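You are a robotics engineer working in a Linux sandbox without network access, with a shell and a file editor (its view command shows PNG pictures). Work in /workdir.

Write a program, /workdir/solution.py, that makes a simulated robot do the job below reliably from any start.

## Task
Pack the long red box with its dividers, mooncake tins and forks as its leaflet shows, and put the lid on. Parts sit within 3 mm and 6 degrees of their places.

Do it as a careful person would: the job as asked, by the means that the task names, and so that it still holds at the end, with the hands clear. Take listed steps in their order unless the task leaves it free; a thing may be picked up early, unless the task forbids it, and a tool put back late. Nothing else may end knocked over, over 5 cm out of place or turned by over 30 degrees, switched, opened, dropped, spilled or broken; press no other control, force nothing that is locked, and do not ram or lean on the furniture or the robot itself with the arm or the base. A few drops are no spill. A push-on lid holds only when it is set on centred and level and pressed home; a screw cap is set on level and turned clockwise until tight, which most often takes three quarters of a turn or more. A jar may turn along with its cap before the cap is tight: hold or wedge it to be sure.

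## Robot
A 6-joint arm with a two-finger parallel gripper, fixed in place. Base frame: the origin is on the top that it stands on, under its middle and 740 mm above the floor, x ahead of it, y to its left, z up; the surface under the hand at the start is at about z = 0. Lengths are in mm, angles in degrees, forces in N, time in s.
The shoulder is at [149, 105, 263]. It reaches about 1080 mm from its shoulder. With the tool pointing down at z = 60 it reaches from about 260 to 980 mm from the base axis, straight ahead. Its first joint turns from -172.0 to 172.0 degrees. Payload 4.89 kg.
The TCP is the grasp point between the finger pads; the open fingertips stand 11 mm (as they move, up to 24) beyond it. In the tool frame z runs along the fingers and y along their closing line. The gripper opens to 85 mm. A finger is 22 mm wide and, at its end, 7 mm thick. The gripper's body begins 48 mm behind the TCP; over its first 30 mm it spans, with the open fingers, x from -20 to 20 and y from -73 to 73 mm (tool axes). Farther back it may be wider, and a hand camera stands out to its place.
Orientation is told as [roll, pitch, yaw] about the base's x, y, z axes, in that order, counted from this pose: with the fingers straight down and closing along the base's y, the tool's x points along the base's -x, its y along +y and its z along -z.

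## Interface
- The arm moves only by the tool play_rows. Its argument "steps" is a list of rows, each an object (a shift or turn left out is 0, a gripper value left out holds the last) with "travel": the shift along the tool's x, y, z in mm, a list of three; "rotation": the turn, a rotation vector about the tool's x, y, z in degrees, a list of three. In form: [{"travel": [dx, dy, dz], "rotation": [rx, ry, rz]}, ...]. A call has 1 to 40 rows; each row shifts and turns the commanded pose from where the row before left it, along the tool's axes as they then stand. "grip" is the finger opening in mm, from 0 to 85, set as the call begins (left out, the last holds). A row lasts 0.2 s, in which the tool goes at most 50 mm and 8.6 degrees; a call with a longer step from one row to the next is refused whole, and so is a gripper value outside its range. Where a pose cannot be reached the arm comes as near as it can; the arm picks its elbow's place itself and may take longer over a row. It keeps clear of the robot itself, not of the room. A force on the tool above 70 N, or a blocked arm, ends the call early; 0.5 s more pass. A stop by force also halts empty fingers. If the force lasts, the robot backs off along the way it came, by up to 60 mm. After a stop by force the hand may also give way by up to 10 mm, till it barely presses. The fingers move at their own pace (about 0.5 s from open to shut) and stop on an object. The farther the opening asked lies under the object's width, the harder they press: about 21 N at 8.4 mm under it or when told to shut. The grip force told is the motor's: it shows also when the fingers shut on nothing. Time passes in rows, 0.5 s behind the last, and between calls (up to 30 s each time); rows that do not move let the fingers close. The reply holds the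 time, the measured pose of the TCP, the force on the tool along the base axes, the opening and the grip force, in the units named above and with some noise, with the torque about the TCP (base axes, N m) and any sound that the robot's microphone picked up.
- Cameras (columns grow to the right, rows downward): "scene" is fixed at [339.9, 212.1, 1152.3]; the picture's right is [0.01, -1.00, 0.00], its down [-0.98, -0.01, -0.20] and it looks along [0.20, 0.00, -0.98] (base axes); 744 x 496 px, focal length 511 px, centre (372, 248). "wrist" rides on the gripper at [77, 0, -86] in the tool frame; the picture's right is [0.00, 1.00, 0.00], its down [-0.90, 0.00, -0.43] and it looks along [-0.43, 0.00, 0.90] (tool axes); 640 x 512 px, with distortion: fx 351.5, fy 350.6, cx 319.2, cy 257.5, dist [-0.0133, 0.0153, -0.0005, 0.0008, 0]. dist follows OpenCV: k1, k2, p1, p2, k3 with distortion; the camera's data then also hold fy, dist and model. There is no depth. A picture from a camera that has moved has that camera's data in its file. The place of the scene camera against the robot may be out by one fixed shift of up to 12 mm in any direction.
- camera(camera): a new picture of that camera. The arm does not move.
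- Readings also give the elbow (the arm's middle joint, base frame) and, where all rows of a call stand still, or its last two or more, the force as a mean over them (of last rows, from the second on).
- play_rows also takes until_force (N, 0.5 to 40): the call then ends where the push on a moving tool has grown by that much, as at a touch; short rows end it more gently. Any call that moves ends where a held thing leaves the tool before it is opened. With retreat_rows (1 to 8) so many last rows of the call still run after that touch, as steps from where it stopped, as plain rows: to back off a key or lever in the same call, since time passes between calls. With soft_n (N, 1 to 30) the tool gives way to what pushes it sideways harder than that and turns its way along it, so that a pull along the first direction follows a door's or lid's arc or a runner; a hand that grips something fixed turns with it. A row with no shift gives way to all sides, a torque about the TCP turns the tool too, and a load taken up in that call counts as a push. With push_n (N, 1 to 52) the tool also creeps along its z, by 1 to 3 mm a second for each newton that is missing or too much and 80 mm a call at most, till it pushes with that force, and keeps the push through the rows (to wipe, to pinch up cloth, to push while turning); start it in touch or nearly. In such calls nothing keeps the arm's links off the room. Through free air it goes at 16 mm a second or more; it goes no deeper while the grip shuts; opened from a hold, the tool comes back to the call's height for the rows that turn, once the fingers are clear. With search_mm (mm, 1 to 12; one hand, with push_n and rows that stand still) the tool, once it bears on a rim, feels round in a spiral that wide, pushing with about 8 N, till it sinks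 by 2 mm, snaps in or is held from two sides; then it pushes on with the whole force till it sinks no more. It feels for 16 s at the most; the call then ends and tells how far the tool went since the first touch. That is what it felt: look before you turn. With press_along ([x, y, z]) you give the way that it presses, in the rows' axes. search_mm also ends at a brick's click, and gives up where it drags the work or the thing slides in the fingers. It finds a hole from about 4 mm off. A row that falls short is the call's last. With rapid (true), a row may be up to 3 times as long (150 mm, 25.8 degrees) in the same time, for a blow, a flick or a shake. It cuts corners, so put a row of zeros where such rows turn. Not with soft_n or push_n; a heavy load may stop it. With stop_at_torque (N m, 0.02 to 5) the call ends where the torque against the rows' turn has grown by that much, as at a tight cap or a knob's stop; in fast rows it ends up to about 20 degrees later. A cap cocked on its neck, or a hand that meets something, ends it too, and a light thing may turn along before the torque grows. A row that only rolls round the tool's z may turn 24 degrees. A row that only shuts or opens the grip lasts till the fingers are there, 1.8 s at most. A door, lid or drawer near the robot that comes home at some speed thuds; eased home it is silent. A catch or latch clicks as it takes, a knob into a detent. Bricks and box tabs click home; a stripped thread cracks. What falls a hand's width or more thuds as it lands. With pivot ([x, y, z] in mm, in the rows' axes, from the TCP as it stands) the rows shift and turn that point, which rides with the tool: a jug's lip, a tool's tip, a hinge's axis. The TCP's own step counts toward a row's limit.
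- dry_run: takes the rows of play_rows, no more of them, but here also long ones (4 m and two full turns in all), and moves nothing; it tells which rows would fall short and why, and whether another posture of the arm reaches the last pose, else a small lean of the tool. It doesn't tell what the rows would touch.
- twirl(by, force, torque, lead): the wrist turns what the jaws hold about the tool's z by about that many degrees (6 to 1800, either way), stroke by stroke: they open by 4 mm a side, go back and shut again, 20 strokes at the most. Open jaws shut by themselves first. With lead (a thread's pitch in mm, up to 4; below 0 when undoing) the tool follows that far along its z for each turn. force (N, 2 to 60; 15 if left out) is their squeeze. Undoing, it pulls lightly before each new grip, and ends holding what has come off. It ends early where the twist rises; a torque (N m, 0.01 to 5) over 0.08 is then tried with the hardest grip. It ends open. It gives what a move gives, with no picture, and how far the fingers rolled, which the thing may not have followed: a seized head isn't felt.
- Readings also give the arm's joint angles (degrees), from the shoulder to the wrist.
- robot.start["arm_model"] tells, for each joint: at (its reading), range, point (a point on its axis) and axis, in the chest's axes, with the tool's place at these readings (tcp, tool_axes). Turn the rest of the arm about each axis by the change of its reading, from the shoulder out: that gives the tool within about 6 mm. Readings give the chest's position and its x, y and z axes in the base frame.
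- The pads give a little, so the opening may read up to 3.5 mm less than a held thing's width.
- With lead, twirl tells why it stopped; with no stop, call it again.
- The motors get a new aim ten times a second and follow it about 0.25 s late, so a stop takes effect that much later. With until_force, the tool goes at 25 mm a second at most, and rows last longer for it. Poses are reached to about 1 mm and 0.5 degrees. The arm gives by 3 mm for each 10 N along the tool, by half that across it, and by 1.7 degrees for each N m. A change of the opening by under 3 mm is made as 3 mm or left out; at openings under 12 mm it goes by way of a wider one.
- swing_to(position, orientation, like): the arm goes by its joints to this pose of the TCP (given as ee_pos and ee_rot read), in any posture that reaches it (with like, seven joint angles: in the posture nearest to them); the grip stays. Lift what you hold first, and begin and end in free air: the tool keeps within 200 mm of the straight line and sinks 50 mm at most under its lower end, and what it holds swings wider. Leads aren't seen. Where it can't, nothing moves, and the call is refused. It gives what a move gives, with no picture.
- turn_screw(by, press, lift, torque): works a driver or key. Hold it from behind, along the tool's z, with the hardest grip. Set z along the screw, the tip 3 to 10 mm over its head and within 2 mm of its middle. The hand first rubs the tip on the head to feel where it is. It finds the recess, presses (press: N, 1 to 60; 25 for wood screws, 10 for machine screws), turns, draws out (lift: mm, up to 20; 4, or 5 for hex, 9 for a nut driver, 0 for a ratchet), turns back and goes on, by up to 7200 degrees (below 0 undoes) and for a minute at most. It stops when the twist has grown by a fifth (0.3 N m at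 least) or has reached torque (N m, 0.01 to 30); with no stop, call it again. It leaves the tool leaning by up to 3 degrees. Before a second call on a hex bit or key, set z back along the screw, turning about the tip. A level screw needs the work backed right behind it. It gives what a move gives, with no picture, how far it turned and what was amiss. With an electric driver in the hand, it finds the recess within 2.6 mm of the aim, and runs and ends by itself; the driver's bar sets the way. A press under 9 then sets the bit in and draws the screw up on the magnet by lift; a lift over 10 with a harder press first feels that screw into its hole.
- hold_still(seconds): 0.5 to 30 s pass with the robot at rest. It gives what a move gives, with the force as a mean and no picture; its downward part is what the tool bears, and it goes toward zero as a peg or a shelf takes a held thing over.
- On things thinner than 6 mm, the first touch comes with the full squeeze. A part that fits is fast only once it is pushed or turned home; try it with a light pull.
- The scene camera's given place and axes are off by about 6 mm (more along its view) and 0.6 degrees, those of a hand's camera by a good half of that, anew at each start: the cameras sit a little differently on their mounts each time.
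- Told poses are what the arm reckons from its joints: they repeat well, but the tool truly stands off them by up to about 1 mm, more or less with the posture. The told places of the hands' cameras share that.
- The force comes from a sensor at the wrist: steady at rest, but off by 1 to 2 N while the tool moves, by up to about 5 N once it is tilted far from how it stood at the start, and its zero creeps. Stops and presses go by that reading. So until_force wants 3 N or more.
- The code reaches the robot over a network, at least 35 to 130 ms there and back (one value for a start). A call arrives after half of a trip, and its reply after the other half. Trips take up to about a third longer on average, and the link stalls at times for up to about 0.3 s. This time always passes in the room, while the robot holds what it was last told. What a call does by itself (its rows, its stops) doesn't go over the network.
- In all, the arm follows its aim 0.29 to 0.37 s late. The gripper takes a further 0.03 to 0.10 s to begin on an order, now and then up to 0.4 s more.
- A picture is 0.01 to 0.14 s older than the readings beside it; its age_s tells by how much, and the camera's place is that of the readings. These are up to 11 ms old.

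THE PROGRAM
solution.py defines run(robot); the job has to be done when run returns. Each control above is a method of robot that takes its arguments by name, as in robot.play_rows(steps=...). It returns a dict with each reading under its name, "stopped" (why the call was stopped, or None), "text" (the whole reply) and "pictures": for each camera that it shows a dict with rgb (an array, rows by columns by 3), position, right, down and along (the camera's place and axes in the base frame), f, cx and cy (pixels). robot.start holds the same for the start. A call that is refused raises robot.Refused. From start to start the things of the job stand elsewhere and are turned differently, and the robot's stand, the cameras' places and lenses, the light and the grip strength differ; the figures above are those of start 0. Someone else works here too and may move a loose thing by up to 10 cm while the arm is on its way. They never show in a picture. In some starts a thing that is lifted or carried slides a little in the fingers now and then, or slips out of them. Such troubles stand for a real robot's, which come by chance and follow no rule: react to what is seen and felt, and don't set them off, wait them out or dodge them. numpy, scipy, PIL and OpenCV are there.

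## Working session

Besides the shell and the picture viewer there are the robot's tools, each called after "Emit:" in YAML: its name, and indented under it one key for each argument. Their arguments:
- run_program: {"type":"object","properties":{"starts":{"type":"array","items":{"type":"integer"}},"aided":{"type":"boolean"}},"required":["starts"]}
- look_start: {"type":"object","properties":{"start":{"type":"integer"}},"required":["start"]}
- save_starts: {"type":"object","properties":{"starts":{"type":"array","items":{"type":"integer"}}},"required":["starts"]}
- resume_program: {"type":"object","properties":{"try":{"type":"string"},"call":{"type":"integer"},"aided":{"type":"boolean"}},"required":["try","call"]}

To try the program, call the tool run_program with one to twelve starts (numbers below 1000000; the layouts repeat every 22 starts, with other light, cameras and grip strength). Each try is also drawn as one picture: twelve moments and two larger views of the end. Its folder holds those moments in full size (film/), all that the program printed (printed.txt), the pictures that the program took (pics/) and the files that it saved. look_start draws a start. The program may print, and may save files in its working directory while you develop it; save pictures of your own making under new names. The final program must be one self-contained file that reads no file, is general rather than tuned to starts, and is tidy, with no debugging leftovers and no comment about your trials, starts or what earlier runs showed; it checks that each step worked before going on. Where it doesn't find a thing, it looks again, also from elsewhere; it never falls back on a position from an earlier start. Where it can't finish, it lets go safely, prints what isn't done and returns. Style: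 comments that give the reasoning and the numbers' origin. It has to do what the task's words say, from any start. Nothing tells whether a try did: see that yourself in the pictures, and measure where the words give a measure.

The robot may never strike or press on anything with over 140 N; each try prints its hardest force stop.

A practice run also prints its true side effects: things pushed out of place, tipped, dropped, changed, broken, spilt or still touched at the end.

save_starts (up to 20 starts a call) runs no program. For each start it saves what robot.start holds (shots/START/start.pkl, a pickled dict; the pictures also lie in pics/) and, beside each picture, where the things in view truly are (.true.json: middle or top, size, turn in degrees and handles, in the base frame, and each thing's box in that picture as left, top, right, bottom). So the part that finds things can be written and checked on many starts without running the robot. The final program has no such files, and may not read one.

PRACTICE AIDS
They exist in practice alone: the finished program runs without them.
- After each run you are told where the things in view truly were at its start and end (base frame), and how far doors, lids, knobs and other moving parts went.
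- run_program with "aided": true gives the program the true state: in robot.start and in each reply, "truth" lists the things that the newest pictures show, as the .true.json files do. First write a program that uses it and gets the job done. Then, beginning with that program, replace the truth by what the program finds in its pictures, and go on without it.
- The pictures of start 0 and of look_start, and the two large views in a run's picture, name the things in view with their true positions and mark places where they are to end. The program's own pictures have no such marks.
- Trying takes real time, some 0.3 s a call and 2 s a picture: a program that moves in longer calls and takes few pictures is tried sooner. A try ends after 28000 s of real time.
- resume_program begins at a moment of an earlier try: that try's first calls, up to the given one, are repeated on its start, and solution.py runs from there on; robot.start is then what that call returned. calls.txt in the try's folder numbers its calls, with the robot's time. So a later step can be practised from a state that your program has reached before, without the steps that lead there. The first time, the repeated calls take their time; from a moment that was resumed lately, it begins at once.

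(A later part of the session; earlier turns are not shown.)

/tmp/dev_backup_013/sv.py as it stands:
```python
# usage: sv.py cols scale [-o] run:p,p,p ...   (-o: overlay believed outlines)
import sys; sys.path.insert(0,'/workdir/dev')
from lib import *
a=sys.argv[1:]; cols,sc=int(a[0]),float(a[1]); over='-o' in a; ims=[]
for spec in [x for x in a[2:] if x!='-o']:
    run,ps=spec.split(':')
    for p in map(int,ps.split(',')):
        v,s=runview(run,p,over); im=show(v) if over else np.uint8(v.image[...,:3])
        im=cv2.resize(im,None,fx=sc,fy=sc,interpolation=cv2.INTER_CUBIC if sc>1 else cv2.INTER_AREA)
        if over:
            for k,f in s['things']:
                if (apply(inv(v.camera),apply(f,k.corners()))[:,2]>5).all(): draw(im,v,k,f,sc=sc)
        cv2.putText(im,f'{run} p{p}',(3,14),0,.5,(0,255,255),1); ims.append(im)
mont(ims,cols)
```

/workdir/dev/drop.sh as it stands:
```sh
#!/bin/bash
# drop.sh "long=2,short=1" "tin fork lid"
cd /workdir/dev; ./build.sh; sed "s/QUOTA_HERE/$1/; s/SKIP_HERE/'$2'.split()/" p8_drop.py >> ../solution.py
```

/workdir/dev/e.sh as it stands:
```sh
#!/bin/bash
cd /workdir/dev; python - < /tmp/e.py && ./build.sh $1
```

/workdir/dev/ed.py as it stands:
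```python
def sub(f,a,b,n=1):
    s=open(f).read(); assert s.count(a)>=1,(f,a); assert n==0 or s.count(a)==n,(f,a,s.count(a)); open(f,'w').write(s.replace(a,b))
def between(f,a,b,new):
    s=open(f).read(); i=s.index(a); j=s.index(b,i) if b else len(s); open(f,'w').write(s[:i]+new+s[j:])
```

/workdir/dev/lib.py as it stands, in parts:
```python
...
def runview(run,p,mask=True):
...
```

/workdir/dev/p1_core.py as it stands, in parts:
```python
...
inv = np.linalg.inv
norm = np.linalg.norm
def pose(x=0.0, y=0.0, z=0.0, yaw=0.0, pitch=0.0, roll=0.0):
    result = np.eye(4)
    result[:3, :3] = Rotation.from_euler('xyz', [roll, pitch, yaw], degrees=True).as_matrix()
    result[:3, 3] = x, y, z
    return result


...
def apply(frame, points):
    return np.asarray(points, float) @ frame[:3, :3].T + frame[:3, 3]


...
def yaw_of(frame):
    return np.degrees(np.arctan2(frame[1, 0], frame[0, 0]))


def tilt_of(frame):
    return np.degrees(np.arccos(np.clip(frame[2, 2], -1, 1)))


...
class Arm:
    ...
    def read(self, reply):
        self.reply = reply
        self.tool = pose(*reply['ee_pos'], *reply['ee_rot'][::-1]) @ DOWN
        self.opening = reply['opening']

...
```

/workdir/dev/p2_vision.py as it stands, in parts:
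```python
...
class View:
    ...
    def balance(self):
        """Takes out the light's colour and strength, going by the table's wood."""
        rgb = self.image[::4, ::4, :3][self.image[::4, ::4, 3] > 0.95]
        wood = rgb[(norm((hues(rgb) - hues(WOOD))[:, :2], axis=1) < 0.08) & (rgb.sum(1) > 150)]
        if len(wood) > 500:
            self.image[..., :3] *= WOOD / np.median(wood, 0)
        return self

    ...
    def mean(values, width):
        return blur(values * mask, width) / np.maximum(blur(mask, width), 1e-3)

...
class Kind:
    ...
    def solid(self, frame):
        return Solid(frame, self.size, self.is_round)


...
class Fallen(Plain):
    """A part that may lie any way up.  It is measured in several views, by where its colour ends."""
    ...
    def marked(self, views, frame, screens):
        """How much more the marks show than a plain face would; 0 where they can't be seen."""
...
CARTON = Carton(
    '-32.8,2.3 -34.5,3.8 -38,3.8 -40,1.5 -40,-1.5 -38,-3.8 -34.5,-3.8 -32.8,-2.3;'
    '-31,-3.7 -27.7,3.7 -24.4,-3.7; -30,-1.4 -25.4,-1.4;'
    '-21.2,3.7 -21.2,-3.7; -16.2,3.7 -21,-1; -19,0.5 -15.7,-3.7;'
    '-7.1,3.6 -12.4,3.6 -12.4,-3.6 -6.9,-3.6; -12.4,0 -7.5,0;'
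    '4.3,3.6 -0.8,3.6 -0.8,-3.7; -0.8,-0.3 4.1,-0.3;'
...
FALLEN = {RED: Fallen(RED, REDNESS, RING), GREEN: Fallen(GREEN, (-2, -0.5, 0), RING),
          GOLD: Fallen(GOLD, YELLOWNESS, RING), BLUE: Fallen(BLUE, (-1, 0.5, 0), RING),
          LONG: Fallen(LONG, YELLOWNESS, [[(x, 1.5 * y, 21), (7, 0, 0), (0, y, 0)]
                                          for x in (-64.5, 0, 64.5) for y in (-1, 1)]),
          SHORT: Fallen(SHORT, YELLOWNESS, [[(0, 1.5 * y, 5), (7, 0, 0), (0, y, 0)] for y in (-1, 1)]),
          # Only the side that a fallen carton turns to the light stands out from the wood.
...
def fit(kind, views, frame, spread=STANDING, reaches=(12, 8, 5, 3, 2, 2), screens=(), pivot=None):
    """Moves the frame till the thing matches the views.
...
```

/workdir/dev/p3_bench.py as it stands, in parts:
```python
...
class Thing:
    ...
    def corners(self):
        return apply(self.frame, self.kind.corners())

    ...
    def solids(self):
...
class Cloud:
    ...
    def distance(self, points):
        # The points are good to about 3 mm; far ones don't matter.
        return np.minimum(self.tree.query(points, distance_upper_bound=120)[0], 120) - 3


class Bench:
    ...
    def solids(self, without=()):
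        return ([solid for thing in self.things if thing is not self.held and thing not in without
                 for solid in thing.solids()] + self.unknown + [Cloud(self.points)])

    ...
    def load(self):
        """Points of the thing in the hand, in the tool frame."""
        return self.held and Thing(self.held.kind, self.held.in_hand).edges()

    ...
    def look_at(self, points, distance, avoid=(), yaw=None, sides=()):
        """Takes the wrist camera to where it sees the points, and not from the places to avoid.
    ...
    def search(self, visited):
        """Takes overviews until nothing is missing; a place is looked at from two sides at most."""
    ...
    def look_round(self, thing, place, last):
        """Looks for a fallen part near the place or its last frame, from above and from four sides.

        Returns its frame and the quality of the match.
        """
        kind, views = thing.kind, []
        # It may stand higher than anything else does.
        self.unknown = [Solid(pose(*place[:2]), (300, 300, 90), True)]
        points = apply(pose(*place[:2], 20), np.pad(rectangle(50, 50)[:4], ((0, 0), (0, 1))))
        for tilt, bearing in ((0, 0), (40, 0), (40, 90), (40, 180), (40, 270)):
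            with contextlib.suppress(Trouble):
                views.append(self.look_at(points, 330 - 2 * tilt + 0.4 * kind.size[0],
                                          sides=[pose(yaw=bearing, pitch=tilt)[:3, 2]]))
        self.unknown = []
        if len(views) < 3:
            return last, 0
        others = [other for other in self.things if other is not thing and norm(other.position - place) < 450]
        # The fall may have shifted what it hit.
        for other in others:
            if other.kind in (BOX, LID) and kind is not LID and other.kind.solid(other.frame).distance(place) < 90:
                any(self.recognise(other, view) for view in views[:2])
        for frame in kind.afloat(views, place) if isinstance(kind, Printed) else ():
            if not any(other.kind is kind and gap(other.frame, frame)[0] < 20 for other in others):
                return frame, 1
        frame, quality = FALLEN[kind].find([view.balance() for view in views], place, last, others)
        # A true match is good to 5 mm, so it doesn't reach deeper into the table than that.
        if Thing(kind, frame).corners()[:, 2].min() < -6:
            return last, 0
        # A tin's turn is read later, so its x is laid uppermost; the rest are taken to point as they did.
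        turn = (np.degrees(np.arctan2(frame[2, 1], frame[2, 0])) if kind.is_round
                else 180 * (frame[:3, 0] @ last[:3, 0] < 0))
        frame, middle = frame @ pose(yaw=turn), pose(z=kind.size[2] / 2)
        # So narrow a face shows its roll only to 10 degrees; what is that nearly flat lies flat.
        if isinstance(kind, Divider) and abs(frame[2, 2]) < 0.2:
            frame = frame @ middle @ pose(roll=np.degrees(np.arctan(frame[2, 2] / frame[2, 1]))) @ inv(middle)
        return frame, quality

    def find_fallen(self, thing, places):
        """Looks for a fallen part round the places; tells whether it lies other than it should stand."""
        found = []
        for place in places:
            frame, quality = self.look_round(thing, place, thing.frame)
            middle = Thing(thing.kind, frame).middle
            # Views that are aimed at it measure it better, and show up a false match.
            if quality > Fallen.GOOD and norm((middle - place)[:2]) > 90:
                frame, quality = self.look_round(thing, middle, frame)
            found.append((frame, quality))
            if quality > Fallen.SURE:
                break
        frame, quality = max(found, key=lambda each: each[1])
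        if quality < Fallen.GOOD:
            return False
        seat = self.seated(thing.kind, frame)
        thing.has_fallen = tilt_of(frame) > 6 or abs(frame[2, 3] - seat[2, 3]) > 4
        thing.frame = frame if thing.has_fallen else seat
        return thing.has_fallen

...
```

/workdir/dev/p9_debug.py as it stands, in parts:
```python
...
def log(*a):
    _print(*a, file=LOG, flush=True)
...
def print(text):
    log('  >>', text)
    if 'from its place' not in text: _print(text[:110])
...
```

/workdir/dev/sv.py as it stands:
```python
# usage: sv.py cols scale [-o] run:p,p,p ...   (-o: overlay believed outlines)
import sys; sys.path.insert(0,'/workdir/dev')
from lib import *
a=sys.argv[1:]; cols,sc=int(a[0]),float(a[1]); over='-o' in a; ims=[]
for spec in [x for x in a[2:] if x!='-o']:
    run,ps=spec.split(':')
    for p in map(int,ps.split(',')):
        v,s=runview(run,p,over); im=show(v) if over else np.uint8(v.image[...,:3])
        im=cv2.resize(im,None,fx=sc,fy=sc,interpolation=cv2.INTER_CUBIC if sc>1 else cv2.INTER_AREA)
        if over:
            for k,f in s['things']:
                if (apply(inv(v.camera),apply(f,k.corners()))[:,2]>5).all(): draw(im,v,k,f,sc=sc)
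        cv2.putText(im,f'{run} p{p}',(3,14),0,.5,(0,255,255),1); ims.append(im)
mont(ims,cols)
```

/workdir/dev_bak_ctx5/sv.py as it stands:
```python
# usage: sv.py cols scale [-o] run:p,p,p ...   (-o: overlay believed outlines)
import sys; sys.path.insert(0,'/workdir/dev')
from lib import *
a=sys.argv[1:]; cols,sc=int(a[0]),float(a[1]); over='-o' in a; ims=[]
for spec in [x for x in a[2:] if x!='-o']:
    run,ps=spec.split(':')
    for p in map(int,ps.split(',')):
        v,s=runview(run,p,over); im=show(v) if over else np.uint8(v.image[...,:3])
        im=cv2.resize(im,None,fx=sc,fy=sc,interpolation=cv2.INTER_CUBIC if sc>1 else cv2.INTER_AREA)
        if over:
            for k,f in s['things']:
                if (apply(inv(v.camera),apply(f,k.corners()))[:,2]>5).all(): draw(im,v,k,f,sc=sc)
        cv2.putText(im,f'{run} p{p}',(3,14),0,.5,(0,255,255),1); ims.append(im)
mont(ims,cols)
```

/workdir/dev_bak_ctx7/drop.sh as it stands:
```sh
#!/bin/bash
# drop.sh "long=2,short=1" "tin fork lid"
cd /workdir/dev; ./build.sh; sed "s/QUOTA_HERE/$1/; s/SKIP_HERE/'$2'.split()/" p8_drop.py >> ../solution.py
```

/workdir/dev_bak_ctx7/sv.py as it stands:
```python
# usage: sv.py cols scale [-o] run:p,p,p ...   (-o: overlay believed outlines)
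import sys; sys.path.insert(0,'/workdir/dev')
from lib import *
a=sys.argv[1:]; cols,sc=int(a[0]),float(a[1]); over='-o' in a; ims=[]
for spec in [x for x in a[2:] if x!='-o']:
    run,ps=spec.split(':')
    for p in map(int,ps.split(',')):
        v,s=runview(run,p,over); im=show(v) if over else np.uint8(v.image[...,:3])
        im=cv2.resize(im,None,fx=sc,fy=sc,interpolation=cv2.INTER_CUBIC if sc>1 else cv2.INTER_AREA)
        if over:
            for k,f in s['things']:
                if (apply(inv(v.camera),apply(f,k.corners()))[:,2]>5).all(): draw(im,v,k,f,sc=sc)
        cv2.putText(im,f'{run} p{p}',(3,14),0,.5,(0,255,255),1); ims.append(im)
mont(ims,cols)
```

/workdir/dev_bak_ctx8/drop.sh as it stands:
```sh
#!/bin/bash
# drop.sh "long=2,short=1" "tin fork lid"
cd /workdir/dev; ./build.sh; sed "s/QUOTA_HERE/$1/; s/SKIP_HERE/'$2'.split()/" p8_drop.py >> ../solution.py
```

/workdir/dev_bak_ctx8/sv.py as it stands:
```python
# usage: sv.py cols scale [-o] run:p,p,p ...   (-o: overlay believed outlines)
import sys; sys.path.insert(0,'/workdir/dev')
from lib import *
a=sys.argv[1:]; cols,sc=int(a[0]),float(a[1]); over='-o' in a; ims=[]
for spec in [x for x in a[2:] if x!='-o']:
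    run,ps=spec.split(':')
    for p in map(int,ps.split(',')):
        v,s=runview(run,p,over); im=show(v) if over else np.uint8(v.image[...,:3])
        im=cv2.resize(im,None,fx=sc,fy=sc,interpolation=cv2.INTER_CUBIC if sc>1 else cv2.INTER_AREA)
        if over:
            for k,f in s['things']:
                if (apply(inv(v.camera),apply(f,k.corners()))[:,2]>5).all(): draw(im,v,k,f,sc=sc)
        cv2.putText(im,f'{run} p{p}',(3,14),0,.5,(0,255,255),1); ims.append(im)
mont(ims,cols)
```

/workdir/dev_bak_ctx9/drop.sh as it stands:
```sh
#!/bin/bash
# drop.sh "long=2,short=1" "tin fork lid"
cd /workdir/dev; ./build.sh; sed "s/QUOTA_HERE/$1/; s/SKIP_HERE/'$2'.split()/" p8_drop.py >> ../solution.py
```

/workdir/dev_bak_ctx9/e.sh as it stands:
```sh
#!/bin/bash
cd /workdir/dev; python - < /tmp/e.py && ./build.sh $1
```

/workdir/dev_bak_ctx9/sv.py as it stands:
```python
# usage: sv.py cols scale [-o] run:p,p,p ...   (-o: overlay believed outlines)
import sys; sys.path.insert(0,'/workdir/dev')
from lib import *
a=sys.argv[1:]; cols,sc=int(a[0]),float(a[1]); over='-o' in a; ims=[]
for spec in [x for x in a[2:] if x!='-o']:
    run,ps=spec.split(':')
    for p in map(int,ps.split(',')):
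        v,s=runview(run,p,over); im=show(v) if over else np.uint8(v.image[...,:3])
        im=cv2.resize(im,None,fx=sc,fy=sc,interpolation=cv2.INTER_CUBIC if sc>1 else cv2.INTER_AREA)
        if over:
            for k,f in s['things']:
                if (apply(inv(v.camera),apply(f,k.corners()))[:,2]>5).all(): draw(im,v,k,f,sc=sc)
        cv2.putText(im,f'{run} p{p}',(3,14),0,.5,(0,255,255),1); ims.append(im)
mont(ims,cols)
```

View /tmp/m.png

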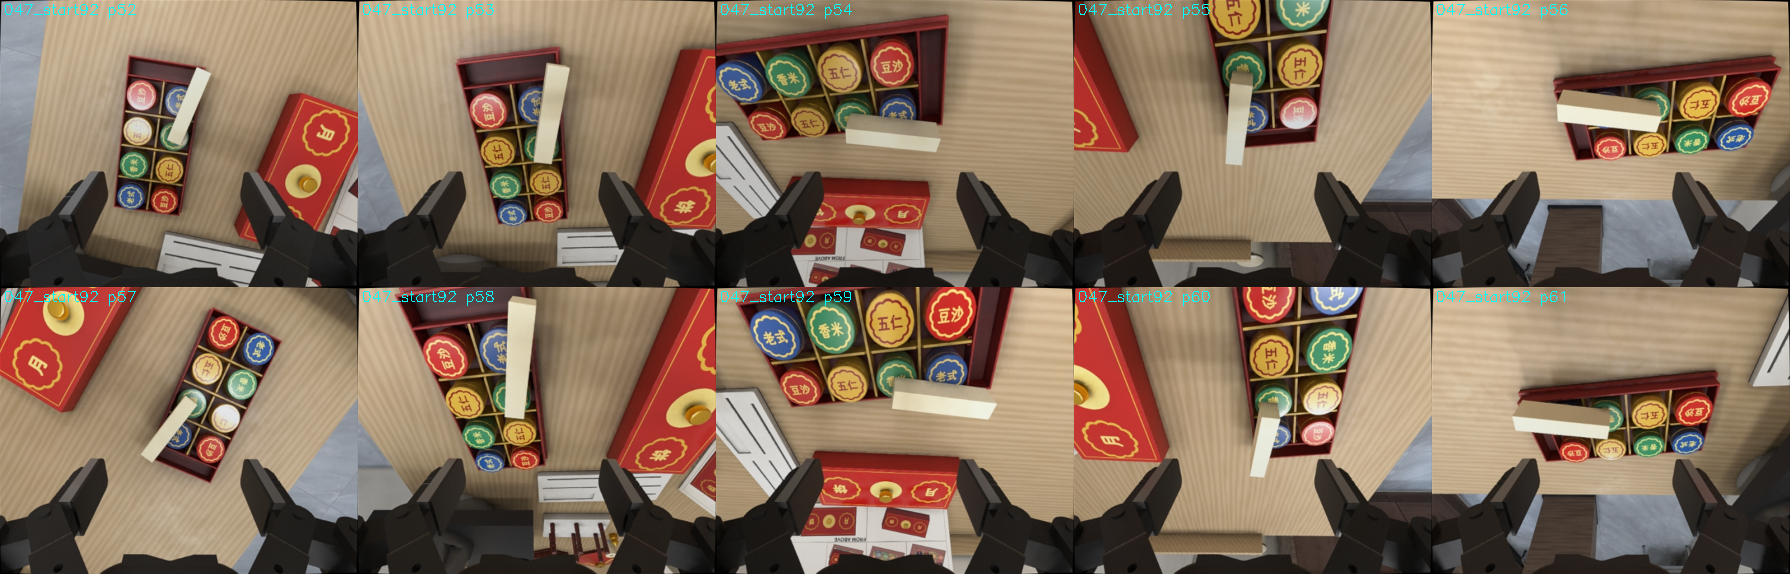

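```bash
cd /workdir/dev; cat > /tmp/a.py <<'E'
exec(open('/workdir/dev/lib.py').read())
exec(open('/workdir/dev/p3_bench.py').read())
import re
F=FALLEN[CARTON]; pv=F.blocks[0].mean(0); ims=[]
for f in sorted(glob.glob('/workdir/runs/0[234]*/log.txt')):
    run=f.split('/')[-2]; pics=[]
    for l in open(f):
        m=re.search(r'camera wrist p(\d+)',l)
        if m: pics.append(int(m[1]))
        m=re.match(r'look_round #(\d+) \[(.*?)\] -> True fork carton middle \[(.*?)\] tilt (\d+) yaw (-?\d+)',l)
        if m and 80<int(m[4])<100:
            try: vs=[runview(run,p) for p in pics[-5:]]
            except Exception as e: continue
            raw=[v for v,_ in vs]; mid=np.array(m[3].split(),float); yaw=float(m[5])
            out=[]
            for roll in (90,-90):
                fr=pose(*mid,yaw,0,roll)@pose(z=-19)
                bal=[runview(run,p)[0].balance() for p in pics[-5:]]
                qs=[]
                for v in raw:
                    s=apply(inv(fr),v.eye)-(0,0,38); c=s[2]/norm(s)
                    if c>.2: qs.append(f"{c:.2f}:{max(fit(CARTON,[v],fr@pose(yaw=t),(2,2,2,2,2,2),(4,3,2))[1] for t in (0,180)):.2f}")
                out.append(f'{F.marked(bal,fr,[]):.2f} '+' '.join(qs))
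            print(run,m[1],mid.round(),' || '.join(out))
E
python - < /tmp/a.py; python sv.py 5 0.56 047_start92:47,48,49,50,51
```

```text
028_start49 845 [ 454. -115.   12.] 0.66 0.31:0.53 || -0.17 0.54:0.02
028_start51 730 [260. 404.  36.] -0.13 0.31:0.01 0.41:0.10 || 0.00 0.29:0.09
028_start51 802 [275. 663.  12.] 0.00  || -0.10 0.35:-0.01 0.42:0.04
045_start92 13 [ 628. -283.   12.] 0.00  || 0.40 0.40:0.59 0.36:0.56
045_start92 86 [ 663. -209.   12.] 0.00 0.25:0.02 || 0.00 0.21:0.00
045_start92 96 [ 663. -209.   12.] 0.00  || 0.35 0.35:0.57 0.29:0.00
047_start92 83 [ 628. -283.   12.] 0.00 0.26:-0.19 || 0.00 
047_start92 93 [ 628. -283.   12.] -0.12 0.29:-0.14 || 0.51 0.55:0.83 0.43:0.68
047_start92 114 [ 663. -209.   12.] 0.00 0.24:-0.23 || 0.00 0.20:0.43
```

View /tmp/m.png

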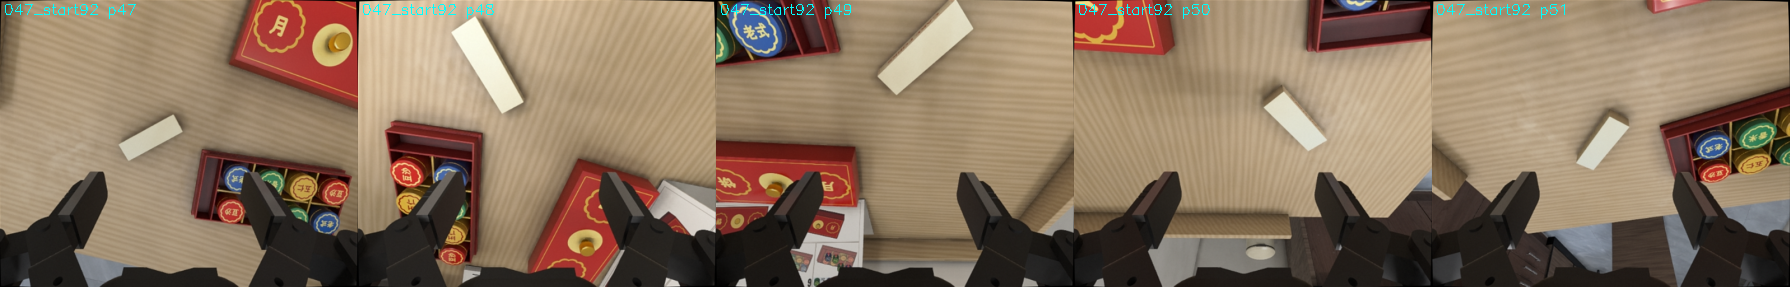

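```bash
cd /workdir/dev; grep -A7 '^take #140' ../runs/047_start92/log.txt | cut -c1-200; sed -n '/^def line/,/^def [a-k]/p' p1_core.py | head -20; awk '$1>=566 && $1<=578' ../runs/047_start92/calls.txt | tr '\n' ';';  awk '$1>=139 && $1<=150' ../runs/047_start92/calls.txt | tr '\n' ';'; wc -l ../runs/047_start92/calls.txt
```

```text
take #140 t=1409.0 cpu=302 fork carton at [ 475.8 -192.9   49. ] yaw 172.7 FALLEN tilt 38 plain hold [ 0.  -0.  49.1] yaw 180 lean 0 tool lean 38
  >> holds 24: True open 24.1 force 6.9
  TROUBLE in take: a move ended early: out of reach
  >> Trying again: a move ended early: out of reach
recover #148 t=1455.5 cpu=302 open 22.0 at [ 472.2 -222.6  119.6]
  >> holds 24: False open 22.0 force 0.0
locate #151 t=1460.5 cpu=302 fork carton at [ 413.6 -219.6    0. ] yaw 172.7 FALLEN tilt 0
  #154 camera wrist p57
def line(a, b, step):
    """Poses from a (left out) to b, at most step mm and step / 6 degrees apart."""
    distance, angle = gap(a, b)
    count = max(1, int(np.ceil(max(distance, 6 * angle) / step)))
    share = np.arange(1, count + 1)[:, None] / count
    turn = Rotation.from_matrix(a[:3, :3].T @ b[:3, :3]).as_rotvec()
    poses = np.tile(np.eye(4), (count, 1, 1))
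    poses[:, :3, :3] = a[:3, :3] @ Rotation.from_rotvec(share * turn).as_matrix()
    poses[:, :3, 3] = a[:3, 3] + share * (b[:3, 3] - a[:3, 3])
    return poses


# --------------------------------------------------------------------------
# The arm's geometry
# --------------------------------------------------------------------------

class Kinematics:
    """Closed-form kinematics of the arm in the posture that it starts in.

    Shoulder, elbow and first wrist joint turn about parallel axes, so they form
566 1409.0 s play_rows;567 1409.1 s camera;568 1440.5 s play_rows;569 1444.3 s play_rows;570 1446.0 s play_rows;571 1447.3 s play_rows;572 1448.6 s play_rows;573 1451.5 s play_rows;574 1453.2 s play_rows;575 1455.5 s play_rows;576 1456.9 s play_rows;577 1459.0 s play_rows;578 1460.5 s play_rows;139 295.5 s play_rows;140 296.9 s play_rows;141 299.2 s play_rows;142 306.2 s play_rows;143 306.2 s camera;144 308.2 s play_rows;145 308.3 s camera;146 309.9 s play_rows;147 311.8 s play_rows;148 313.1 s play_rows;149 314.3 s play_rows;150 315.6 s play_rows;804 ../runs/047_start92/calls.txt
```

```bash
cd /workdir/dev; cat > /tmp/e.py <<'E'
from ed import *
sub('p3_bench.py','''        for tilt, bearing in ((0, 0), (40, 0), (40, 90), (40, 180), (40, 270)):
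            with contextlib.suppress(Trouble):
                views.append(self.look_at(points, 330 - 2 * tilt + 0.4 * kind.size[0],
                                          sides=[pose(yaw=bearing, pitch=tilt)[:3, 2]]))
''','''        # Only views square to a lying carton show which of its narrow sides is the printed one.
        yaw = yaw_of(last) if kind is CARTON else 0
        for tilt, bearing in ((0, 0), (40, 0), (40, 90), (40, 180), (40, 270)):
            with contextlib.suppress(Trouble):
                views.append(self.look_at(points, 330 - 2 * tilt + 0.4 * kind.size[0],
                                          sides=[pose(yaw=yaw + bearing, pitch=tilt)[:3, 2]]))
''')
sub('p3_bench.py','''            # Views that are aimed at it measure it better, and show up a false match.
            if quality > Fallen.GOOD and norm((middle - place)[:2]) > 90:
''','''            is_off = norm((middle - place)[:2]) > 90 or thing.kind is CARTON and tilt_of(frame) > 45
            # Views that are aimed at it measure it better, and show up a false match.
            if quality > Fallen.GOOD and is_off:
''')
E
./e.sh; ./res.sh ../runs/044_start92/state386.pkl "C.frame = pose(190, -520, 0, 40); C.has_fallen = True; P.pack(C, CONTENTS[-1][1]); print('placed')"
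```

```text
2499 ../solution.py
2499 ../solution.py
```

```bash
cd /workdir/dev; cat > /tmp/e.py <<'E'
from ed import *
sub('p3_bench.py','''        # A true match is good to 5 mm, so it doesn't reach deeper into the table than that.
        if Thing(kind, frame).corners()[:, 2].min() < -6:
            return last, 0
''','''        # A true match is good to 5 mm, so it isn't sunk in the table; nor does it float on nothing.
        edges = Thing(kind, frame).edges()
        is_borne = any(solid.distance(edges).min() < 20 for other in others for solid in other.solids())
        if not -6 < edges[:, 2].min() < (np.inf if is_borne else 25):
            return last, 0
''')
E
./e.sh; ./res.sh ../runs/044_start92/state386.pkl "C.frame = pose(190, -520, 0, 40); C.has_fallen = True; P.pack(C, CONTENTS[-1][1]); print('placed')"
```

```text
2501 ../solution.py
2501 ../solution.py
```

Emit:
resume_program:
  try: "043_start92"
  call: 427

```text
start 92: the program ran to its end; ended at 1581 s after 189 calls; force stops 0; side effects: none; picture: runs/048_start92/film.png
truly, at the start (base frame, mm): long red box middle [396.0, -155.0, 17.0], turned 7.0 degrees; long gold divider middle [190.0, -375.0, 18.0], turned -87.0 degrees; short gold divider middle [152.0, -302.0, 18.0], turned -87.0 degrees; short gold divider middle [158.0, -452.0, 18.0], turned -87.0 degrees; short gold divider middle [123.0, -453.0, 18.0], turned -87.0 degrees; fork carton middle [45.0, -398.0, 19.0], turned -9.0 degrees; red mooncake tin middle [665.0, -465.0, 21.0], turned -116.0 degrees; red mooncake tin middle [648.0, -237.0, 21.0], turned 2.0 degrees; gold mooncake tin middle [743.0, -71.0, 21.0], turned -147.0 degrees; gold mooncake tin middle [789.0, -369.0, 21.0], turned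 -41.0 degrees; green mooncake tin middle [514.0, -316.0, 21.0], turned -114.0 degrees; green mooncake tin middle [757.0, -459.0, 21.0], turned 61.0 degrees; blue mooncake tin middle [939.0, -368.0, 21.0], turned -101.0 degrees; blue mooncake tin middle [699.0, -580.0, 21.0], turned -2.0 degrees; long red lid middle [398.0, -449.0, 32.0], turned 177.0 degrees
truly, at the end (base frame, mm): long red box middle [397.0, -156.0, 17.0], turned 7.0 degrees; long gold divider middle [381.0, -158.0, 19.0], turned 7.0 degrees; short gold divider middle [318.0, -165.0, 19.0], turned -83.0 degrees; short gold divider middle [381.0, -157.0, 19.0], turned 97.0 degrees; short gold divider middle [445.0, -151.0, 19.0], turned 97.0 degrees; fork carton middle [525.0, -140.0, 25.0], turned 7.0 degrees; red mooncake tin middle [473.0, -113.0, 27.0], turned 7.0 degrees; red mooncake tin middle [290.0, -202.0, 27.0], turned 7.0 degrees; gold mooncake tin middle [353.0, -195.0, 27.0], turned 7.0 degrees; gold mooncake tin middle [409.0, -121.0, 27.0], turned 7.0 degrees; green mooncake tin middle [417.0, -187.0, 27.0], turned 7.0 degrees; green mooncake tin middle [345.0, -128.0, 27.0], turned 8.0 degrees; blue mooncake tin middle [281.0, -137.0, 27.0], turned 7.0 degrees; blue mooncake tin middle [480.0, -180.0, 27.0], turned 7.0 degrees; long red lid middle [398.0, -449.0, 32.0], turned 177.0 degrees; divider holder middle [148.0, -377.0, 7.0], turned -177.0 degrees
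Trying again: the fingers did not shut on the fork carton
placed
The box is packed and its lid is on.
```

```bash
cd /workdir/dev; ./drop.sh "fork=2,tin=0.2,long=0.5,short=0.3,lid=0.5" ""
```

```text
2501 ../solution.py
```

Emit:
run_program:
  starts: [54,56,58,60,62,63]
  aided: true

```text
start 54: the program ran to its end; ended at 5906 s after 2405 calls; force stops 0; side effects: none; picture: runs/049_start54/film.png
truly, at the start (base frame, mm): long red box middle [513.0, -159.0, 17.0], turned 107.0 degrees; long gold divider middle [295.0, -382.0, 18.0], turned -91.0 degrees; short gold divider middle [262.0, -306.0, 18.0], turned -91.0 degrees; short gold divider middle [259.0, -456.0, 18.0], turned -91.0 degrees; short gold divider middle [224.0, -456.0, 18.0], turned -91.0 degrees; fork carton middle [210.0, -143.0, 19.0], turned -150.0 degrees; red mooncake tin middle [835.0, -474.0, 21.0], turned -121.0 degrees; red mooncake tin middle [709.0, -416.0, 21.0], turned 39.0 degrees; gold mooncake tin middle [783.0, -231.0, 21.0], turned -95.0 degrees; gold mooncake tin middle [961.0, -548.0, 21.0], turned 131.0 degrees; green mooncake tin middle [709.0, -328.0, 21.0], turned -16.0 degrees; green mooncake tin middle [896.0, -247.0, 21.0], turned 165.0 degrees; blue mooncake tin middle [703.0, -126.0, 21.0], turned 136.0 degrees; blue mooncake tin middle [773.0, -609.0, 21.0], turned -70.0 degrees; long red lid middle [482.0, -421.0, 32.0], turned -178.0 degrees; lantern post middle [80.0, -410.0, 53.0], turned -180.0 degrees
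truly, at the end (base frame, mm): long red box middle [523.0, -157.0, 17.0], turned 110.0 degrees; long gold divider middle [528.0, -171.0, 19.0], turned 110.0 degrees; short gold divider middle [527.0, -171.0, 19.0], turned -160.0 degrees; short gold divider middle [550.0, -233.0, 19.0], turned -161.0 degrees; short gold divider middle [780.0, -224.0, 44.0], turned 120.0 degrees; fork carton middle [210.0, -143.0, 19.0], turned -150.0 degrees; red mooncake tin middle [835.0, -474.0, 21.0], turned -121.0 degrees; red mooncake tin middle [709.0, -416.0, 21.0], turned 39.0 degrees; gold mooncake tin middle [784.0, -231.0, 21.0], turned -94.0 degrees; gold mooncake tin middle [961.0, -548.0, 21.0], turned 131.0 degrees; green mooncake tin middle [709.0, -328.0, 21.0], turned -16.0 degrees; green mooncake tin middle [896.0, -247.0, 21.0], turned 165.0 degrees; blue mooncake tin middle [703.0, -126.0, 21.0], turned 136.0 degrees; blue mooncake tin middle [773.0, -609.0, 21.0], turned -70.0 degrees; long red lid middle [482.0, -430.0, 32.0], turned -179.0 degrees; divider holder middle [252.0, -381.0, 7.0], turned 179.0 degrees
FAILED too many tries
Not done: setting an array element with a sequence. The requested array has an inhomogeneous shape after 1 dim

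start 56: the program ran to its end; ended at 9212 s after 2595 calls; force stops 0; side effects: none; picture: runs/049_start56/film.png
truly, at the start (base frame, mm): long red box middle [413.0, 120.0, 17.0], turned -125.0 degrees; long gold divider middle [319.0, -102.0, 18.0], turned -56.0 degrees; short gold divider middle [248.0, -60.0, 18.0], turned -56.0 degrees; short gold divider middle [332.0, -184.0, 18.0], turned -56.0 degrees; short gold divider middle [304.0, -203.0, 18.0], turned -56.0 degrees; fork carton middle [215.0, -82.0, 28.0], turned -146.0 degrees; red mooncake tin middle [914.0, 217.0, 21.0], turned 103.0 degrees; red mooncake tin middle [744.0, 390.0, 21.0], turned 5.0 degrees; gold mooncake tin middle [661.0, 229.0, 21.0], turned 99.0 degrees; gold mooncake tin middle [1010.0, 100.0, 21.0], turned 36.0 degrees; green mooncake tin middle [603.0, 318.0, 21.0], turned -9.0 degrees; green mooncake tin middle [919.0, 40.0, 21.0], turned 16.0 degrees; blue mooncake tin middle [843.0, 144.0, 21.0], turned 104.0 degrees; blue mooncake tin middle [727.0, 150.0, 21.0], turned 153.0 degrees; long red lid middle [578.0, -41.0, 32.0], turned -132.0 degrees; gift set leaflet middle [704.0, -218.0, 133.0], turned -134.0 degrees
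truly, at the end (base frame, mm): 
Dividers: in place to 0.8 mm and 0.9 degrees.
FAILED too many tries
Not done: setting an array element with a sequence. The requested array has an inhomogeneous shape after 1 dim

start 58: the program ran to its end; ended at 1746 s after 822 calls; force stops 1, the hardest at 70 N; side effects: none; picture: runs/049_start58/film.png
truly, at the start (base frame, mm): long red box middle [450.0, 269.0, 17.0], turned -174.0 degrees; long gold divider middle [373.0, -30.0, 18.0], turned -50.0 degrees; short gold divider middle [298.0, 6.0, 18.0], turned -50.0 degrees; short gold divider middle [394.0, -110.0, 18.0], turned -50.0 degrees; short gold divider middle [367.0, -132.0, 18.0], turned -50.0 degrees; fork carton middle [267.0, -20.0, 28.0], turned -140.0 degrees; red mooncake tin middle [779.0, 242.0, 21.0], turned 105.0 degrees; red mooncake tin middle [992.0, 284.0, 21.0], turned 28.0 degrees; gold mooncake tin middle [567.0, 476.0, 21.0], turned 93.0 degrees; gold mooncake tin middle [873.0, 377.0, 21.0], turned -43.0 degrees; green mooncake tin middle [928.0, 92.0, 21.0], turned 164.0 degrees; green mooncake tin middle [931.0, 223.0, 21.0], turned 72.0 degrees; blue mooncake tin middle [681.0, 412.0, 21.0], turned 78.0 degrees; blue mooncake tin middle [720.0, 318.0, 21.0], turned 84.0 degrees; long red lid middle [614.0, 49.0, 32.0], turned -142.0 degrees; gift set leaflet middle [745.0, -154.0, 133.0], turned -136.0 degrees
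truly, at the end (base frame, mm): long red lid middle [450.0, 266.0, 44.0], turned -174.0 degrees; divider holder middle [340.0, -57.0, 7.0], turned -140.0 degrees
Dividers: in place to 1.5 mm and 1.5 degrees.
Tins and carton: in place to 1.6 mm and 1.2 degrees.
Lid: in place to 0.6 mm and 0.7 degrees.
The box is packed and its lid is on.

start 60: the program ran to its end; ended at 1578 s after 723 calls; force stops 1, the hardest at 70 N; side effects: none; picture: runs/049_start60/film.png
truly, at the start (base frame, mm): long red box middle [179.0, 498.0, 17.0], turned 68.0 degrees; long gold divider middle [329.0, 181.0, 18.0], turned -1.0 degrees; short gold divider middle [253.0, 147.0, 18.0], turned -1.0 degrees; short gold divider middle [403.0, 144.0, 18.0], turned -1.0 degrees; short gold divider middle [403.0, 109.0, 18.0], turned -1.0 degrees; fork carton middle [322.0, 48.0, 19.0], turned 95.0 degrees; red mooncake tin middle [364.0, 753.0, 21.0], turned -120.0 degrees; red mooncake tin middle [109.0, 726.0, 21.0], turned -178.0 degrees; gold mooncake tin middle [255.0, 843.0, 21.0], turned -31.0 degrees; gold mooncake tin middle [702.0, 804.0, 21.0], turned -114.0 degrees; green mooncake tin middle [451.0, 774.0, 21.0], turned 69.0 degrees; green mooncake tin middle [624.0, 779.0, 21.0], turned -84.0 degrees; blue mooncake tin middle [433.0, 623.0, 21.0], turned 130.0 degrees; blue mooncake tin middle [602.0, 631.0, 21.0], turned 154.0 degrees; long red lid middle [418.0, 401.0, 32.0], turned -92.0 degrees; gift set leaflet middle [643.0, 323.0, 133.0], turned -95.0 degrees
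truly, at the end (base frame, mm): long red box middle [179.0, 499.0, 17.0], turned 68.0 degrees; long red lid middle [179.0, 498.0, 44.0], turned 68.0 degrees; divider holder middle [328.0, 139.0, 7.0], turned -91.0 degrees
Dividers: in place to 1.0 mm and 1.0 degrees.
Tins and carton: in place to 1.7 mm and 1.0 degrees.
Lid: in place to 0.8 mm and 1.0 degrees.
The box is packed and its lid is on.

start 62: the program ran to its end; ended at 1797 s after 816 calls; force stops 0; side effects: none; picture: runs/049_start62/film.png
truly, at the start (base frame, mm): long red box middle [140.0, 404.0, 17.0], turned -14.0 degrees; long gold divider middle [359.0, 145.0, 18.0], turned 10.0 degrees; short gold divider middle [291.0, 98.0, 18.0], turned 10.0 degrees; short gold divider middle [439.0, 124.0, 18.0], turned 10.0 degrees; short gold divider middle [445.0, 90.0, 18.0], turned 10.0 degrees; fork carton middle [189.0, 264.0, 19.0], turned -93.0 degrees; red mooncake tin middle [324.0, 749.0, 21.0], turned 14.0 degrees; red mooncake tin middle [184.0, 622.0, 21.0], turned 27.0 degrees; gold mooncake tin middle [274.0, 840.0, 21.0], turned 144.0 degrees; gold mooncake tin middle [367.0, 598.0, 21.0], turned 159.0 degrees; green mooncake tin middle [493.0, 596.0, 21.0], turned -76.0 degrees; green mooncake tin middle [79.0, 744.0, 21.0], turned 24.0 degrees; blue mooncake tin middle [378.0, 864.0, 21.0], turned 150.0 degrees; blue mooncake tin middle [409.0, 749.0, 21.0], turned 35.0 degrees; long red lid middle [447.0, 375.0, 32.0], turned -90.0 degrees; gift set leaflet middle [658.0, 374.0, 133.0], turned -90.0 degrees
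truly, at the end (base frame, mm): long red box middle [138.0, 404.0, 17.0], turned -14.0 degrees; long red lid middle [137.0, 404.0, 44.0], turned -14.0 degrees; divider holder middle [366.0, 104.0, 7.0], turned -80.0 degrees
Dividers: in place to 0.6 mm and 1.6 degrees.
Tins and carton: in place to 2.0 mm and 1.0 degrees.
Lid: in place to 0.1 mm and 0.8 degrees.
The box is packed and its lid is on.

start 63: the program ran to its end; ended at 13191 s after 3719 calls; force stops 0; side effects: moon forks on the floor; picture: runs/049_start63/film.png
truly, at the start (base frame, mm): long red box middle [492.0, -103.0, 17.0], turned 106.0 degrees; long gold divider middle [254.0, -249.0, 18.0], turned -104.0 degrees; short gold divider middle [238.0, -168.0, 18.0], turned -104.0 degrees; short gold divider middle [201.0, -313.0, 18.0], turned -104.0 degrees; short gold divider middle [167.0, -304.0, 18.0], turned -104.0 degrees; fork carton middle [200.0, -158.0, 28.0], turned 166.0 degrees; red mooncake tin middle [697.0, -132.0, 21.0], turned 92.0 degrees; red mooncake tin middle [807.0, -363.0, 21.0], turned 114.0 degrees; gold mooncake tin middle [885.0, -90.0, 21.0], turned -177.0 degrees; gold mooncake tin middle [935.0, -437.0, 21.0], turned -121.0 degrees; green mooncake tin middle [837.0, -502.0, 21.0], turned 175.0 degrees; green mooncake tin middle [720.0, -398.0, 21.0], turned 141.0 degrees; blue mooncake tin middle [905.0, -197.0, 21.0], turned -68.0 degrees; blue mooncake tin middle [902.0, -303.0, 21.0], turned 99.0 degrees; long red lid middle [479.0, -415.0, 32.0], turned 179.0 degrees
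truly, at the end (base frame, mm): long red box middle [494.0, -104.0, 17.0], turned 108.0 degrees; long gold divider middle [499.0, -119.0, 19.0], turned -72.0 degrees; short gold divider middle [518.0, -180.0, 19.0], turned 17.0 degrees; short gold divider middle [498.0, -119.0, 19.0], turned 17.0 degrees; short gold divider middle [479.0, -57.0, 19.0], turned -162.0 degrees; red mooncake tin middle [437.0, -37.0, 27.0], turned 108.0 degrees; red mooncake tin middle [559.0, -201.0, 27.0], turned 108.0 degrees; gold mooncake tin middle [457.0, -97.0, 27.0], turned 108.0 degrees; gold mooncake tin middle [540.0, -139.0, 27.0], turned 107.0 degrees; green mooncake tin middle [521.0, -77.0, 27.0], turned 107.0 degrees; green mooncake tin middle [476.0, -159.0, 27.0], turned 108.0 degrees; blue mooncake tin middle [497.0, -220.0, 27.0], turned 108.0 degrees; blue mooncake tin middle [501.0, -16.0, 27.0], turned 108.0 degrees; long red lid middle [479.0, -415.0, 32.0], turned 179.0 degrees; divider holder middle [212.0, -238.0, 7.0], turned 166.0 degrees
Dividers: in place to 1.7 mm and 3.9 degrees.
FAILED too many tries
Not done: setting an array element with a sequence. The requested array has an inhomogeneous shape after 1 dim
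```

```bash
cd /workdir/dev; cat > l2.sh <<'E'
#!/bin/bash
# l2.sh run pattern-to-start-at [count] [width]
grep -E '^(DROP|take|put|set_down|drag|square|level|look_round|inspect|pack)|>>|MOVED|heard=[^N]|passed its|blocked' /workdir/runs/$1/log.txt | grep -v -E '>> DROP|holds .*True|>> .*from its place' | sed -E 's/ cpu=[0-9]+//; s/ t=[0-9.]+//; s/mount.*//; s/\.[0-9]*([] ])/\1/g; s/ +/ /g; s/\[ /[/g; s/ divider//; s/fork carton/C/; s/Trying again: //; s/look_round/lr/; s/middle //; s/FALLEN //' | sed -n "/$2/,\$p" | head -${3:-40} | cut -c1-${4:-130}
E
chmod +x l2.sh; for r in 54 56 63; do echo == $r; grep -h '^DROP' ../runs/049_start$r/log.txt | cut -c1-90; done; for r in 58 60; do echo == $r; grep -B3 -E 'passed its|blocked' ../runs/049_start$r/log.txt | grep -v -E 'camera|fit\[' | head -3 | cut -c1-200; done
```

```text
== 54
DROP long divider #68 at [ 406.1 -306.2] in box frame [-109.9  143. ]
DROP short divider #185 at [ 442.1 -312.4] in box frame [-127.2  110. ]
DROP short divider #353 at [ 429.9 -214. ] in box frame [-22.6 103.5]
DROP short divider #439 at [ 421.5 -230.9] in box frame [-35.  118.9]
== 56
DROP long divider #61 at [351.3  -2.2] in box frame [135.8  18.3]
DROP gold tin #274 at [518.6 200.4] in box frame [-125.6   42.8]
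DROP blue tin #503 at [441.5  80.7] in box frame [16.5 48.3]
DROP fork carton #632 at [284.2 -25.7] in box frame [193.9 -18.9]
DROP fork carton #679 at [503.7 137. ] in box frame [-65.1  67. ]
== 63
DROP short divider #129 at [ 430.  -159.9] in box frame [-37.3  76. ]
DROP short divider #196 at [ 400.1 -109.7] in box frame [19.1 93. ]
DROP gold tin #290 at [ 555.6 -152.8] in box frame [-66.  -44.7]
DROP green tin #507 at [ 524.7 -200.8] in box frame [-102.4   -0.3]
DROP fork carton #635 at [468.9   2.8] in box frame [109.   -7.4]
== 58
look_round #82 [389.5  44.1  13. ] -> True long divider middle [387.3  57.2  29.5] tilt 10 yaw -138 q=0.71 cpu=48
take #82 t=168.4 cpu=49 long divider at [385.1  57.   16.7] yaw -138.2 FALLEN tilt 10 plain hold [-50.    0.   35.4] yaw 0 lean 0 tool lean 10
level #91 t=198.2 cpu=50 
== 60
look_round #84 [221.3 405.9  13. ] -> True long divider middle [235.4 404.4   2. ] tilt 90 yaw -112 q=0.95 cpu=69
take #84 t=184.1 cpu=88 long divider at [223.4 409.3   2. ] yaw -112.1 FALLEN tilt 90 edges hold [112. -24.  13.] yaw -180 lean 90 tool lean 0
  #91 play_rows t=225.4 pos=[192.5, 300.8, 23.0] open=34.3 F=[-0.7, 0.5, 1.2] stopped=stopped in row 17: FORCE heard=None []
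```

```bash
cd /workdir/dev; for r in 58 60; do grep -E 'passed its|blocked' ../runs/049_start$r/log.txt | head -1 | cut -c1-260; done; ./l2.sh 049_start58 'level #91' 6;  ./l2.sh 049_start60 'take #84' 8; echo == 54; ./l2.sh 049_start54 'DROP short #439' 22; echo == 56;  ./l2.sh 049_start56 'DROP C #679' 22; echo == 63;  ./l2.sh 049_start63 'DROP C #635' 16
```

```text
  #93 play_rows t=208.4 pos=[466.3, 292.8, 69.0] open=3.2 F=[0.3, 1.1, 0.9] stopped=stopped in row 34: the force on the tool passed its limit at 70 N (the readings are from after the stop); the commanded pose is now the measured one heard=None []
  #92 play_rows t=228.7 pos=[192.4, 300.5, 23.9] open=26.1 F=[-0.2, 0.3, 0.2] stopped=stopped in row 3: the force on the tool passed its limit at 70 N (the readings are from after the stop); the commanded pose is now the measured one heard=None []
level #91 
 #93 play_rows pos=[466.3, 292.8, 69] open=3 F=[0.3, 1.1, 0] stopped=stopped in row 34: the force on the tool passed its limit at 
 TROUBLE in level: a guarded move ended: stopped in row 34: the force on the tool passed its limit at 70 N (the readings are from 
 TROUBLE in take: a guarded move ended: stopped in row 34: the force on the tool passed its limit at 70 N (the readings are from a
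 >> a guarded move ended: stopped in row 34: the force on the tool passed its limit at 70 N (the readings are from after the stop)
put #94 open 2 grip 30.9
take #84 long at [223 409 2 ] yaw -112 tilt 90 edges hold [112 -24 13] yaw -180 lean 90 tool lean 0
 #92 play_rows pos=[192.4, 300.5, 23] open=26 F=[-0.2, 0.3, 0] stopped=stopped in row 3: the force on the tool passed its limit at
set_down #93 long open 26 to [101 712 43] tilt 90
lr #109 [112 719 43] -> True long [113 719 44] tilt 90 yaw -60 q=0.60
take #109 long at [101 713 44] yaw -59 tilt 90 scoop hold [60 -0 25] yaw 180 lean 0 tool lean 60
level #118 
put #125 open 2 grip 25.7
inspect_dividers #144 
== 54
DROP short #439 at [421 -230] in box frame [-35 118]
 >> DROP short #439
lr #454 [412 -237 13 ] -> True short [402 -220 2] tilt 90 yaw 56 q=0.95
take #454 short at [413 -228 2] yaw 56 tilt 90 edges hold [-60 -24 13] yaw -0 lean 90 tool lean 0
set_down #463 short open 25 to [790 -219 43] tilt 90
lr #479 [779 -226 43] -> False short [612 -393 59] tilt 90 yaw 81 q=0.15
lr #489 [922 -251 43] -> False short [762 -185 52] tilt 132 yaw 136 q=0.22
lr #499 [539 -226 43] -> False short [732 -167 43] tilt 39 yaw 102 q=0.20
lr #509 [648 -58 43] -> False short [779 -226 43] tilt 90 yaw 120 q=0.00
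lr #519 [659 -435 43] -> False short [779 -226 43] tilt 90 yaw 120 q=0.00
lr #529 [899 -435 43] -> False short [0 0 13] tilt 0 yaw 180 q=0.00
lr #539 [419 -435 43] -> False short [779 -226 43] tilt 90 yaw 120 q=0.00
lr #549 [419 -17 43] -> False short [0 0 13] tilt 0 yaw 180 q=0.00
lr #559 [774 -636 43] -> False short [779 -226 43] tilt 90 yaw 120 q=0.00
lr #569 [299 -226 43] -> False short [0 0 13] tilt 0 yaw 180 q=0.00
lr #579 [544 -595 43] -> False short [490 -437 54] tilt 122 yaw 88 q=0.25
lr #589 [948 -596 43] -> False short [0 0 13] tilt 0 yaw 180 q=0.00
lr #599 [179 -435 43] -> False short [0 0 13] tilt 0 yaw 180 q=0.00
lr #609 [179 -17 43] -> False short [0 0 13] tilt 0 yaw 180 q=0.00
lr #619 [360 -575 43] -> False short [779 -226 43] tilt 90 yaw 120 q=0.00
lr #629 [362 66 43] -> False short [0 0 13] tilt 0 yaw 180 q=0.00
lr #639 [96 -234 43] -> False short [307 -387 75] tilt 90 yaw 164 q=0.21
== 56
DROP C #679 at [503 137 ] in box frame [-65 67 ]
 >> DROP C #679
lr #692 [514 138 19 ] -> True C [546 59 17] tilt 13 yaw 32 q=0.59
take #692 C at [544 62 -1] yaw 32 tilt 13 plain hold [-52 8 44] yaw 0 lean 23 tool lean 13
 >> the fingers met something on their way to the C
lr #713 [546 59 17] -> False C [546 59 17] tilt 13 yaw 32 q=0.00
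lr #731 [786 59 17] -> False C [546 59 17] tilt 13 yaw 32 q=0.00
lr #741 [306 59 17] -> False C [546 59 17] tilt 13 yaw 32 q=0.00
lr #751 [426 267 17] -> True C [537 72 20] tilt 109 yaw 31 q=0.52
lr #761 [537 72 20] -> False C [537 72 20] tilt 109 yaw 31 q=0.00
lr #771 [426 -149 17] -> False C [546 59 17] tilt 13 yaw 32 q=0.00
lr #781 [666 -149 17] -> True C [536 77 22 ] tilt 105 yaw 31 q=0.43
lr #791 [536 77 22 ] -> False C [536 77 22 ] tilt 105 yaw 31 q=0.00
lr #802 [666 267 17] -> False C [546 59 17] tilt 13 yaw 32 q=0.00
lr #812 [195 -145 17] -> False C [344 -100 45] tilt 90 yaw 33 q=0.39
lr #822 [257 229 17] -> False C [245 407 16] tilt 8 yaw 45 q=0.34
lr #832 [882 249 17] -> False C [546 59 17] tilt 13 yaw 32 q=0.00
lr #842 [796 -79 17] -> False C [546 59 17] tilt 13 yaw 32 q=0.00
lr #852 [560 -273 17] -> False C [546 59 17] tilt 13 yaw 32 q=0.00
lr #862 [984 57 17] -> True C [803 -48 69] tilt 88 yaw -52 q=0.48
lr #872 [803 -48 69] -> True C [799 -45 67] tilt 99 yaw -45 q=0.41
lr #878 [66 59 17] -> False C [546 59 17] tilt 13 yaw 32 q=0.00
== 63
DROP C #635 at [468 2] in box frame [109 -7]
 >> DROP C #635
lr #648 [477 -1 19 ] -> False C [344 95 48] tilt 107 yaw 172 q=0.26
lr #666 [707 -15 19 ] -> False C [601 116 15] tilt 10 yaw 179 q=0.32
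lr #675 [237 -1 19 ] -> False C [0 0 19] tilt 0 yaw 180 q=0.00
lr #685 [412 87 19 ] -> False C [477 -1 19 ] tilt 0 yaw -160 q=0.00
lr #695 [357 -210 19 ] -> False C [477 -1 19 ] tilt 0 yaw -160 q=0.00
lr #705 [597 -210 19 ] -> False C [698 -60 67] tilt 58 yaw -146 q=0.25
lr #715 [117 -210 19 ] -> False C [477 -1 19 ] tilt 0 yaw -160 q=0.00
lr #725 [199 127 19 ] -> False C [0 0 19] tilt 0 yaw 180 q=0.00
lr #735 [837 -210 19 ] -> False C [477 -1 19 ] tilt 0 yaw -160 q=0.00
lr #745 [477 -419 19 ] -> False C [477 -1 19 ] tilt 0 yaw -160 q=0.00
lr #755 [860 -53 19 ] -> False C [926 102 55] tilt 20 yaw -174 q=0.17
lr #764 [23 -11 19 ] -> False C [477 -1 19 ] tilt 0 yaw -160 q=0.00
lr #774 [237 -419 19 ] -> False C [477 -1 19 ] tilt 0 yaw -160 q=0.00
lr #784 [717 -419 19 ] -> False C [477 -1 19 ] tilt 0 yaw -160 q=0.00
```

```bash
cd /workdir/dev; grep -E 'camera wrist|^look_round' ../runs/049_start56/log.txt | awk '/camera/{p=$4} /look_round/{print $2,p}' | grep -E '#(692|713|761) '; python - <<'E'
import pickle,re
v=pickle.load(open('/workdir/runs/049_start56/views.pkl','rb'))
for s in v:
    if 684<=s['n']<=713:
        print(s['n'],[(t['centre'],t['yaw'],t['tilt']) for t in s['truth'] if 'fork' in t['name']])
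E
P=$(grep -E 'camera wrist' ../runs/049_start56/log.txt | awk '{n=substr($1,2)+0} n>=683 && n<=713 {printf "%s%s", s, substr($4,2); s=","}'); python sv.py 5 0.56 049_start56:$P
```

```text
#692 p145
#713 p150
#761 p174
684 []
686 []
688 []
690 []
692 []
705 [([537.0, 74.0, 19.0], 122.0, 180)]
707 [([537.0, 74.0, 19.0], 122.0, 180)]
709 [([537.0, 74.0, 19.0], 122.0, 180)]
711 [([537.0, 74.0, 19.0], 122.0, 180)]
713 [([537.0, 74.0, 19.0], 122.0, 180)]
```

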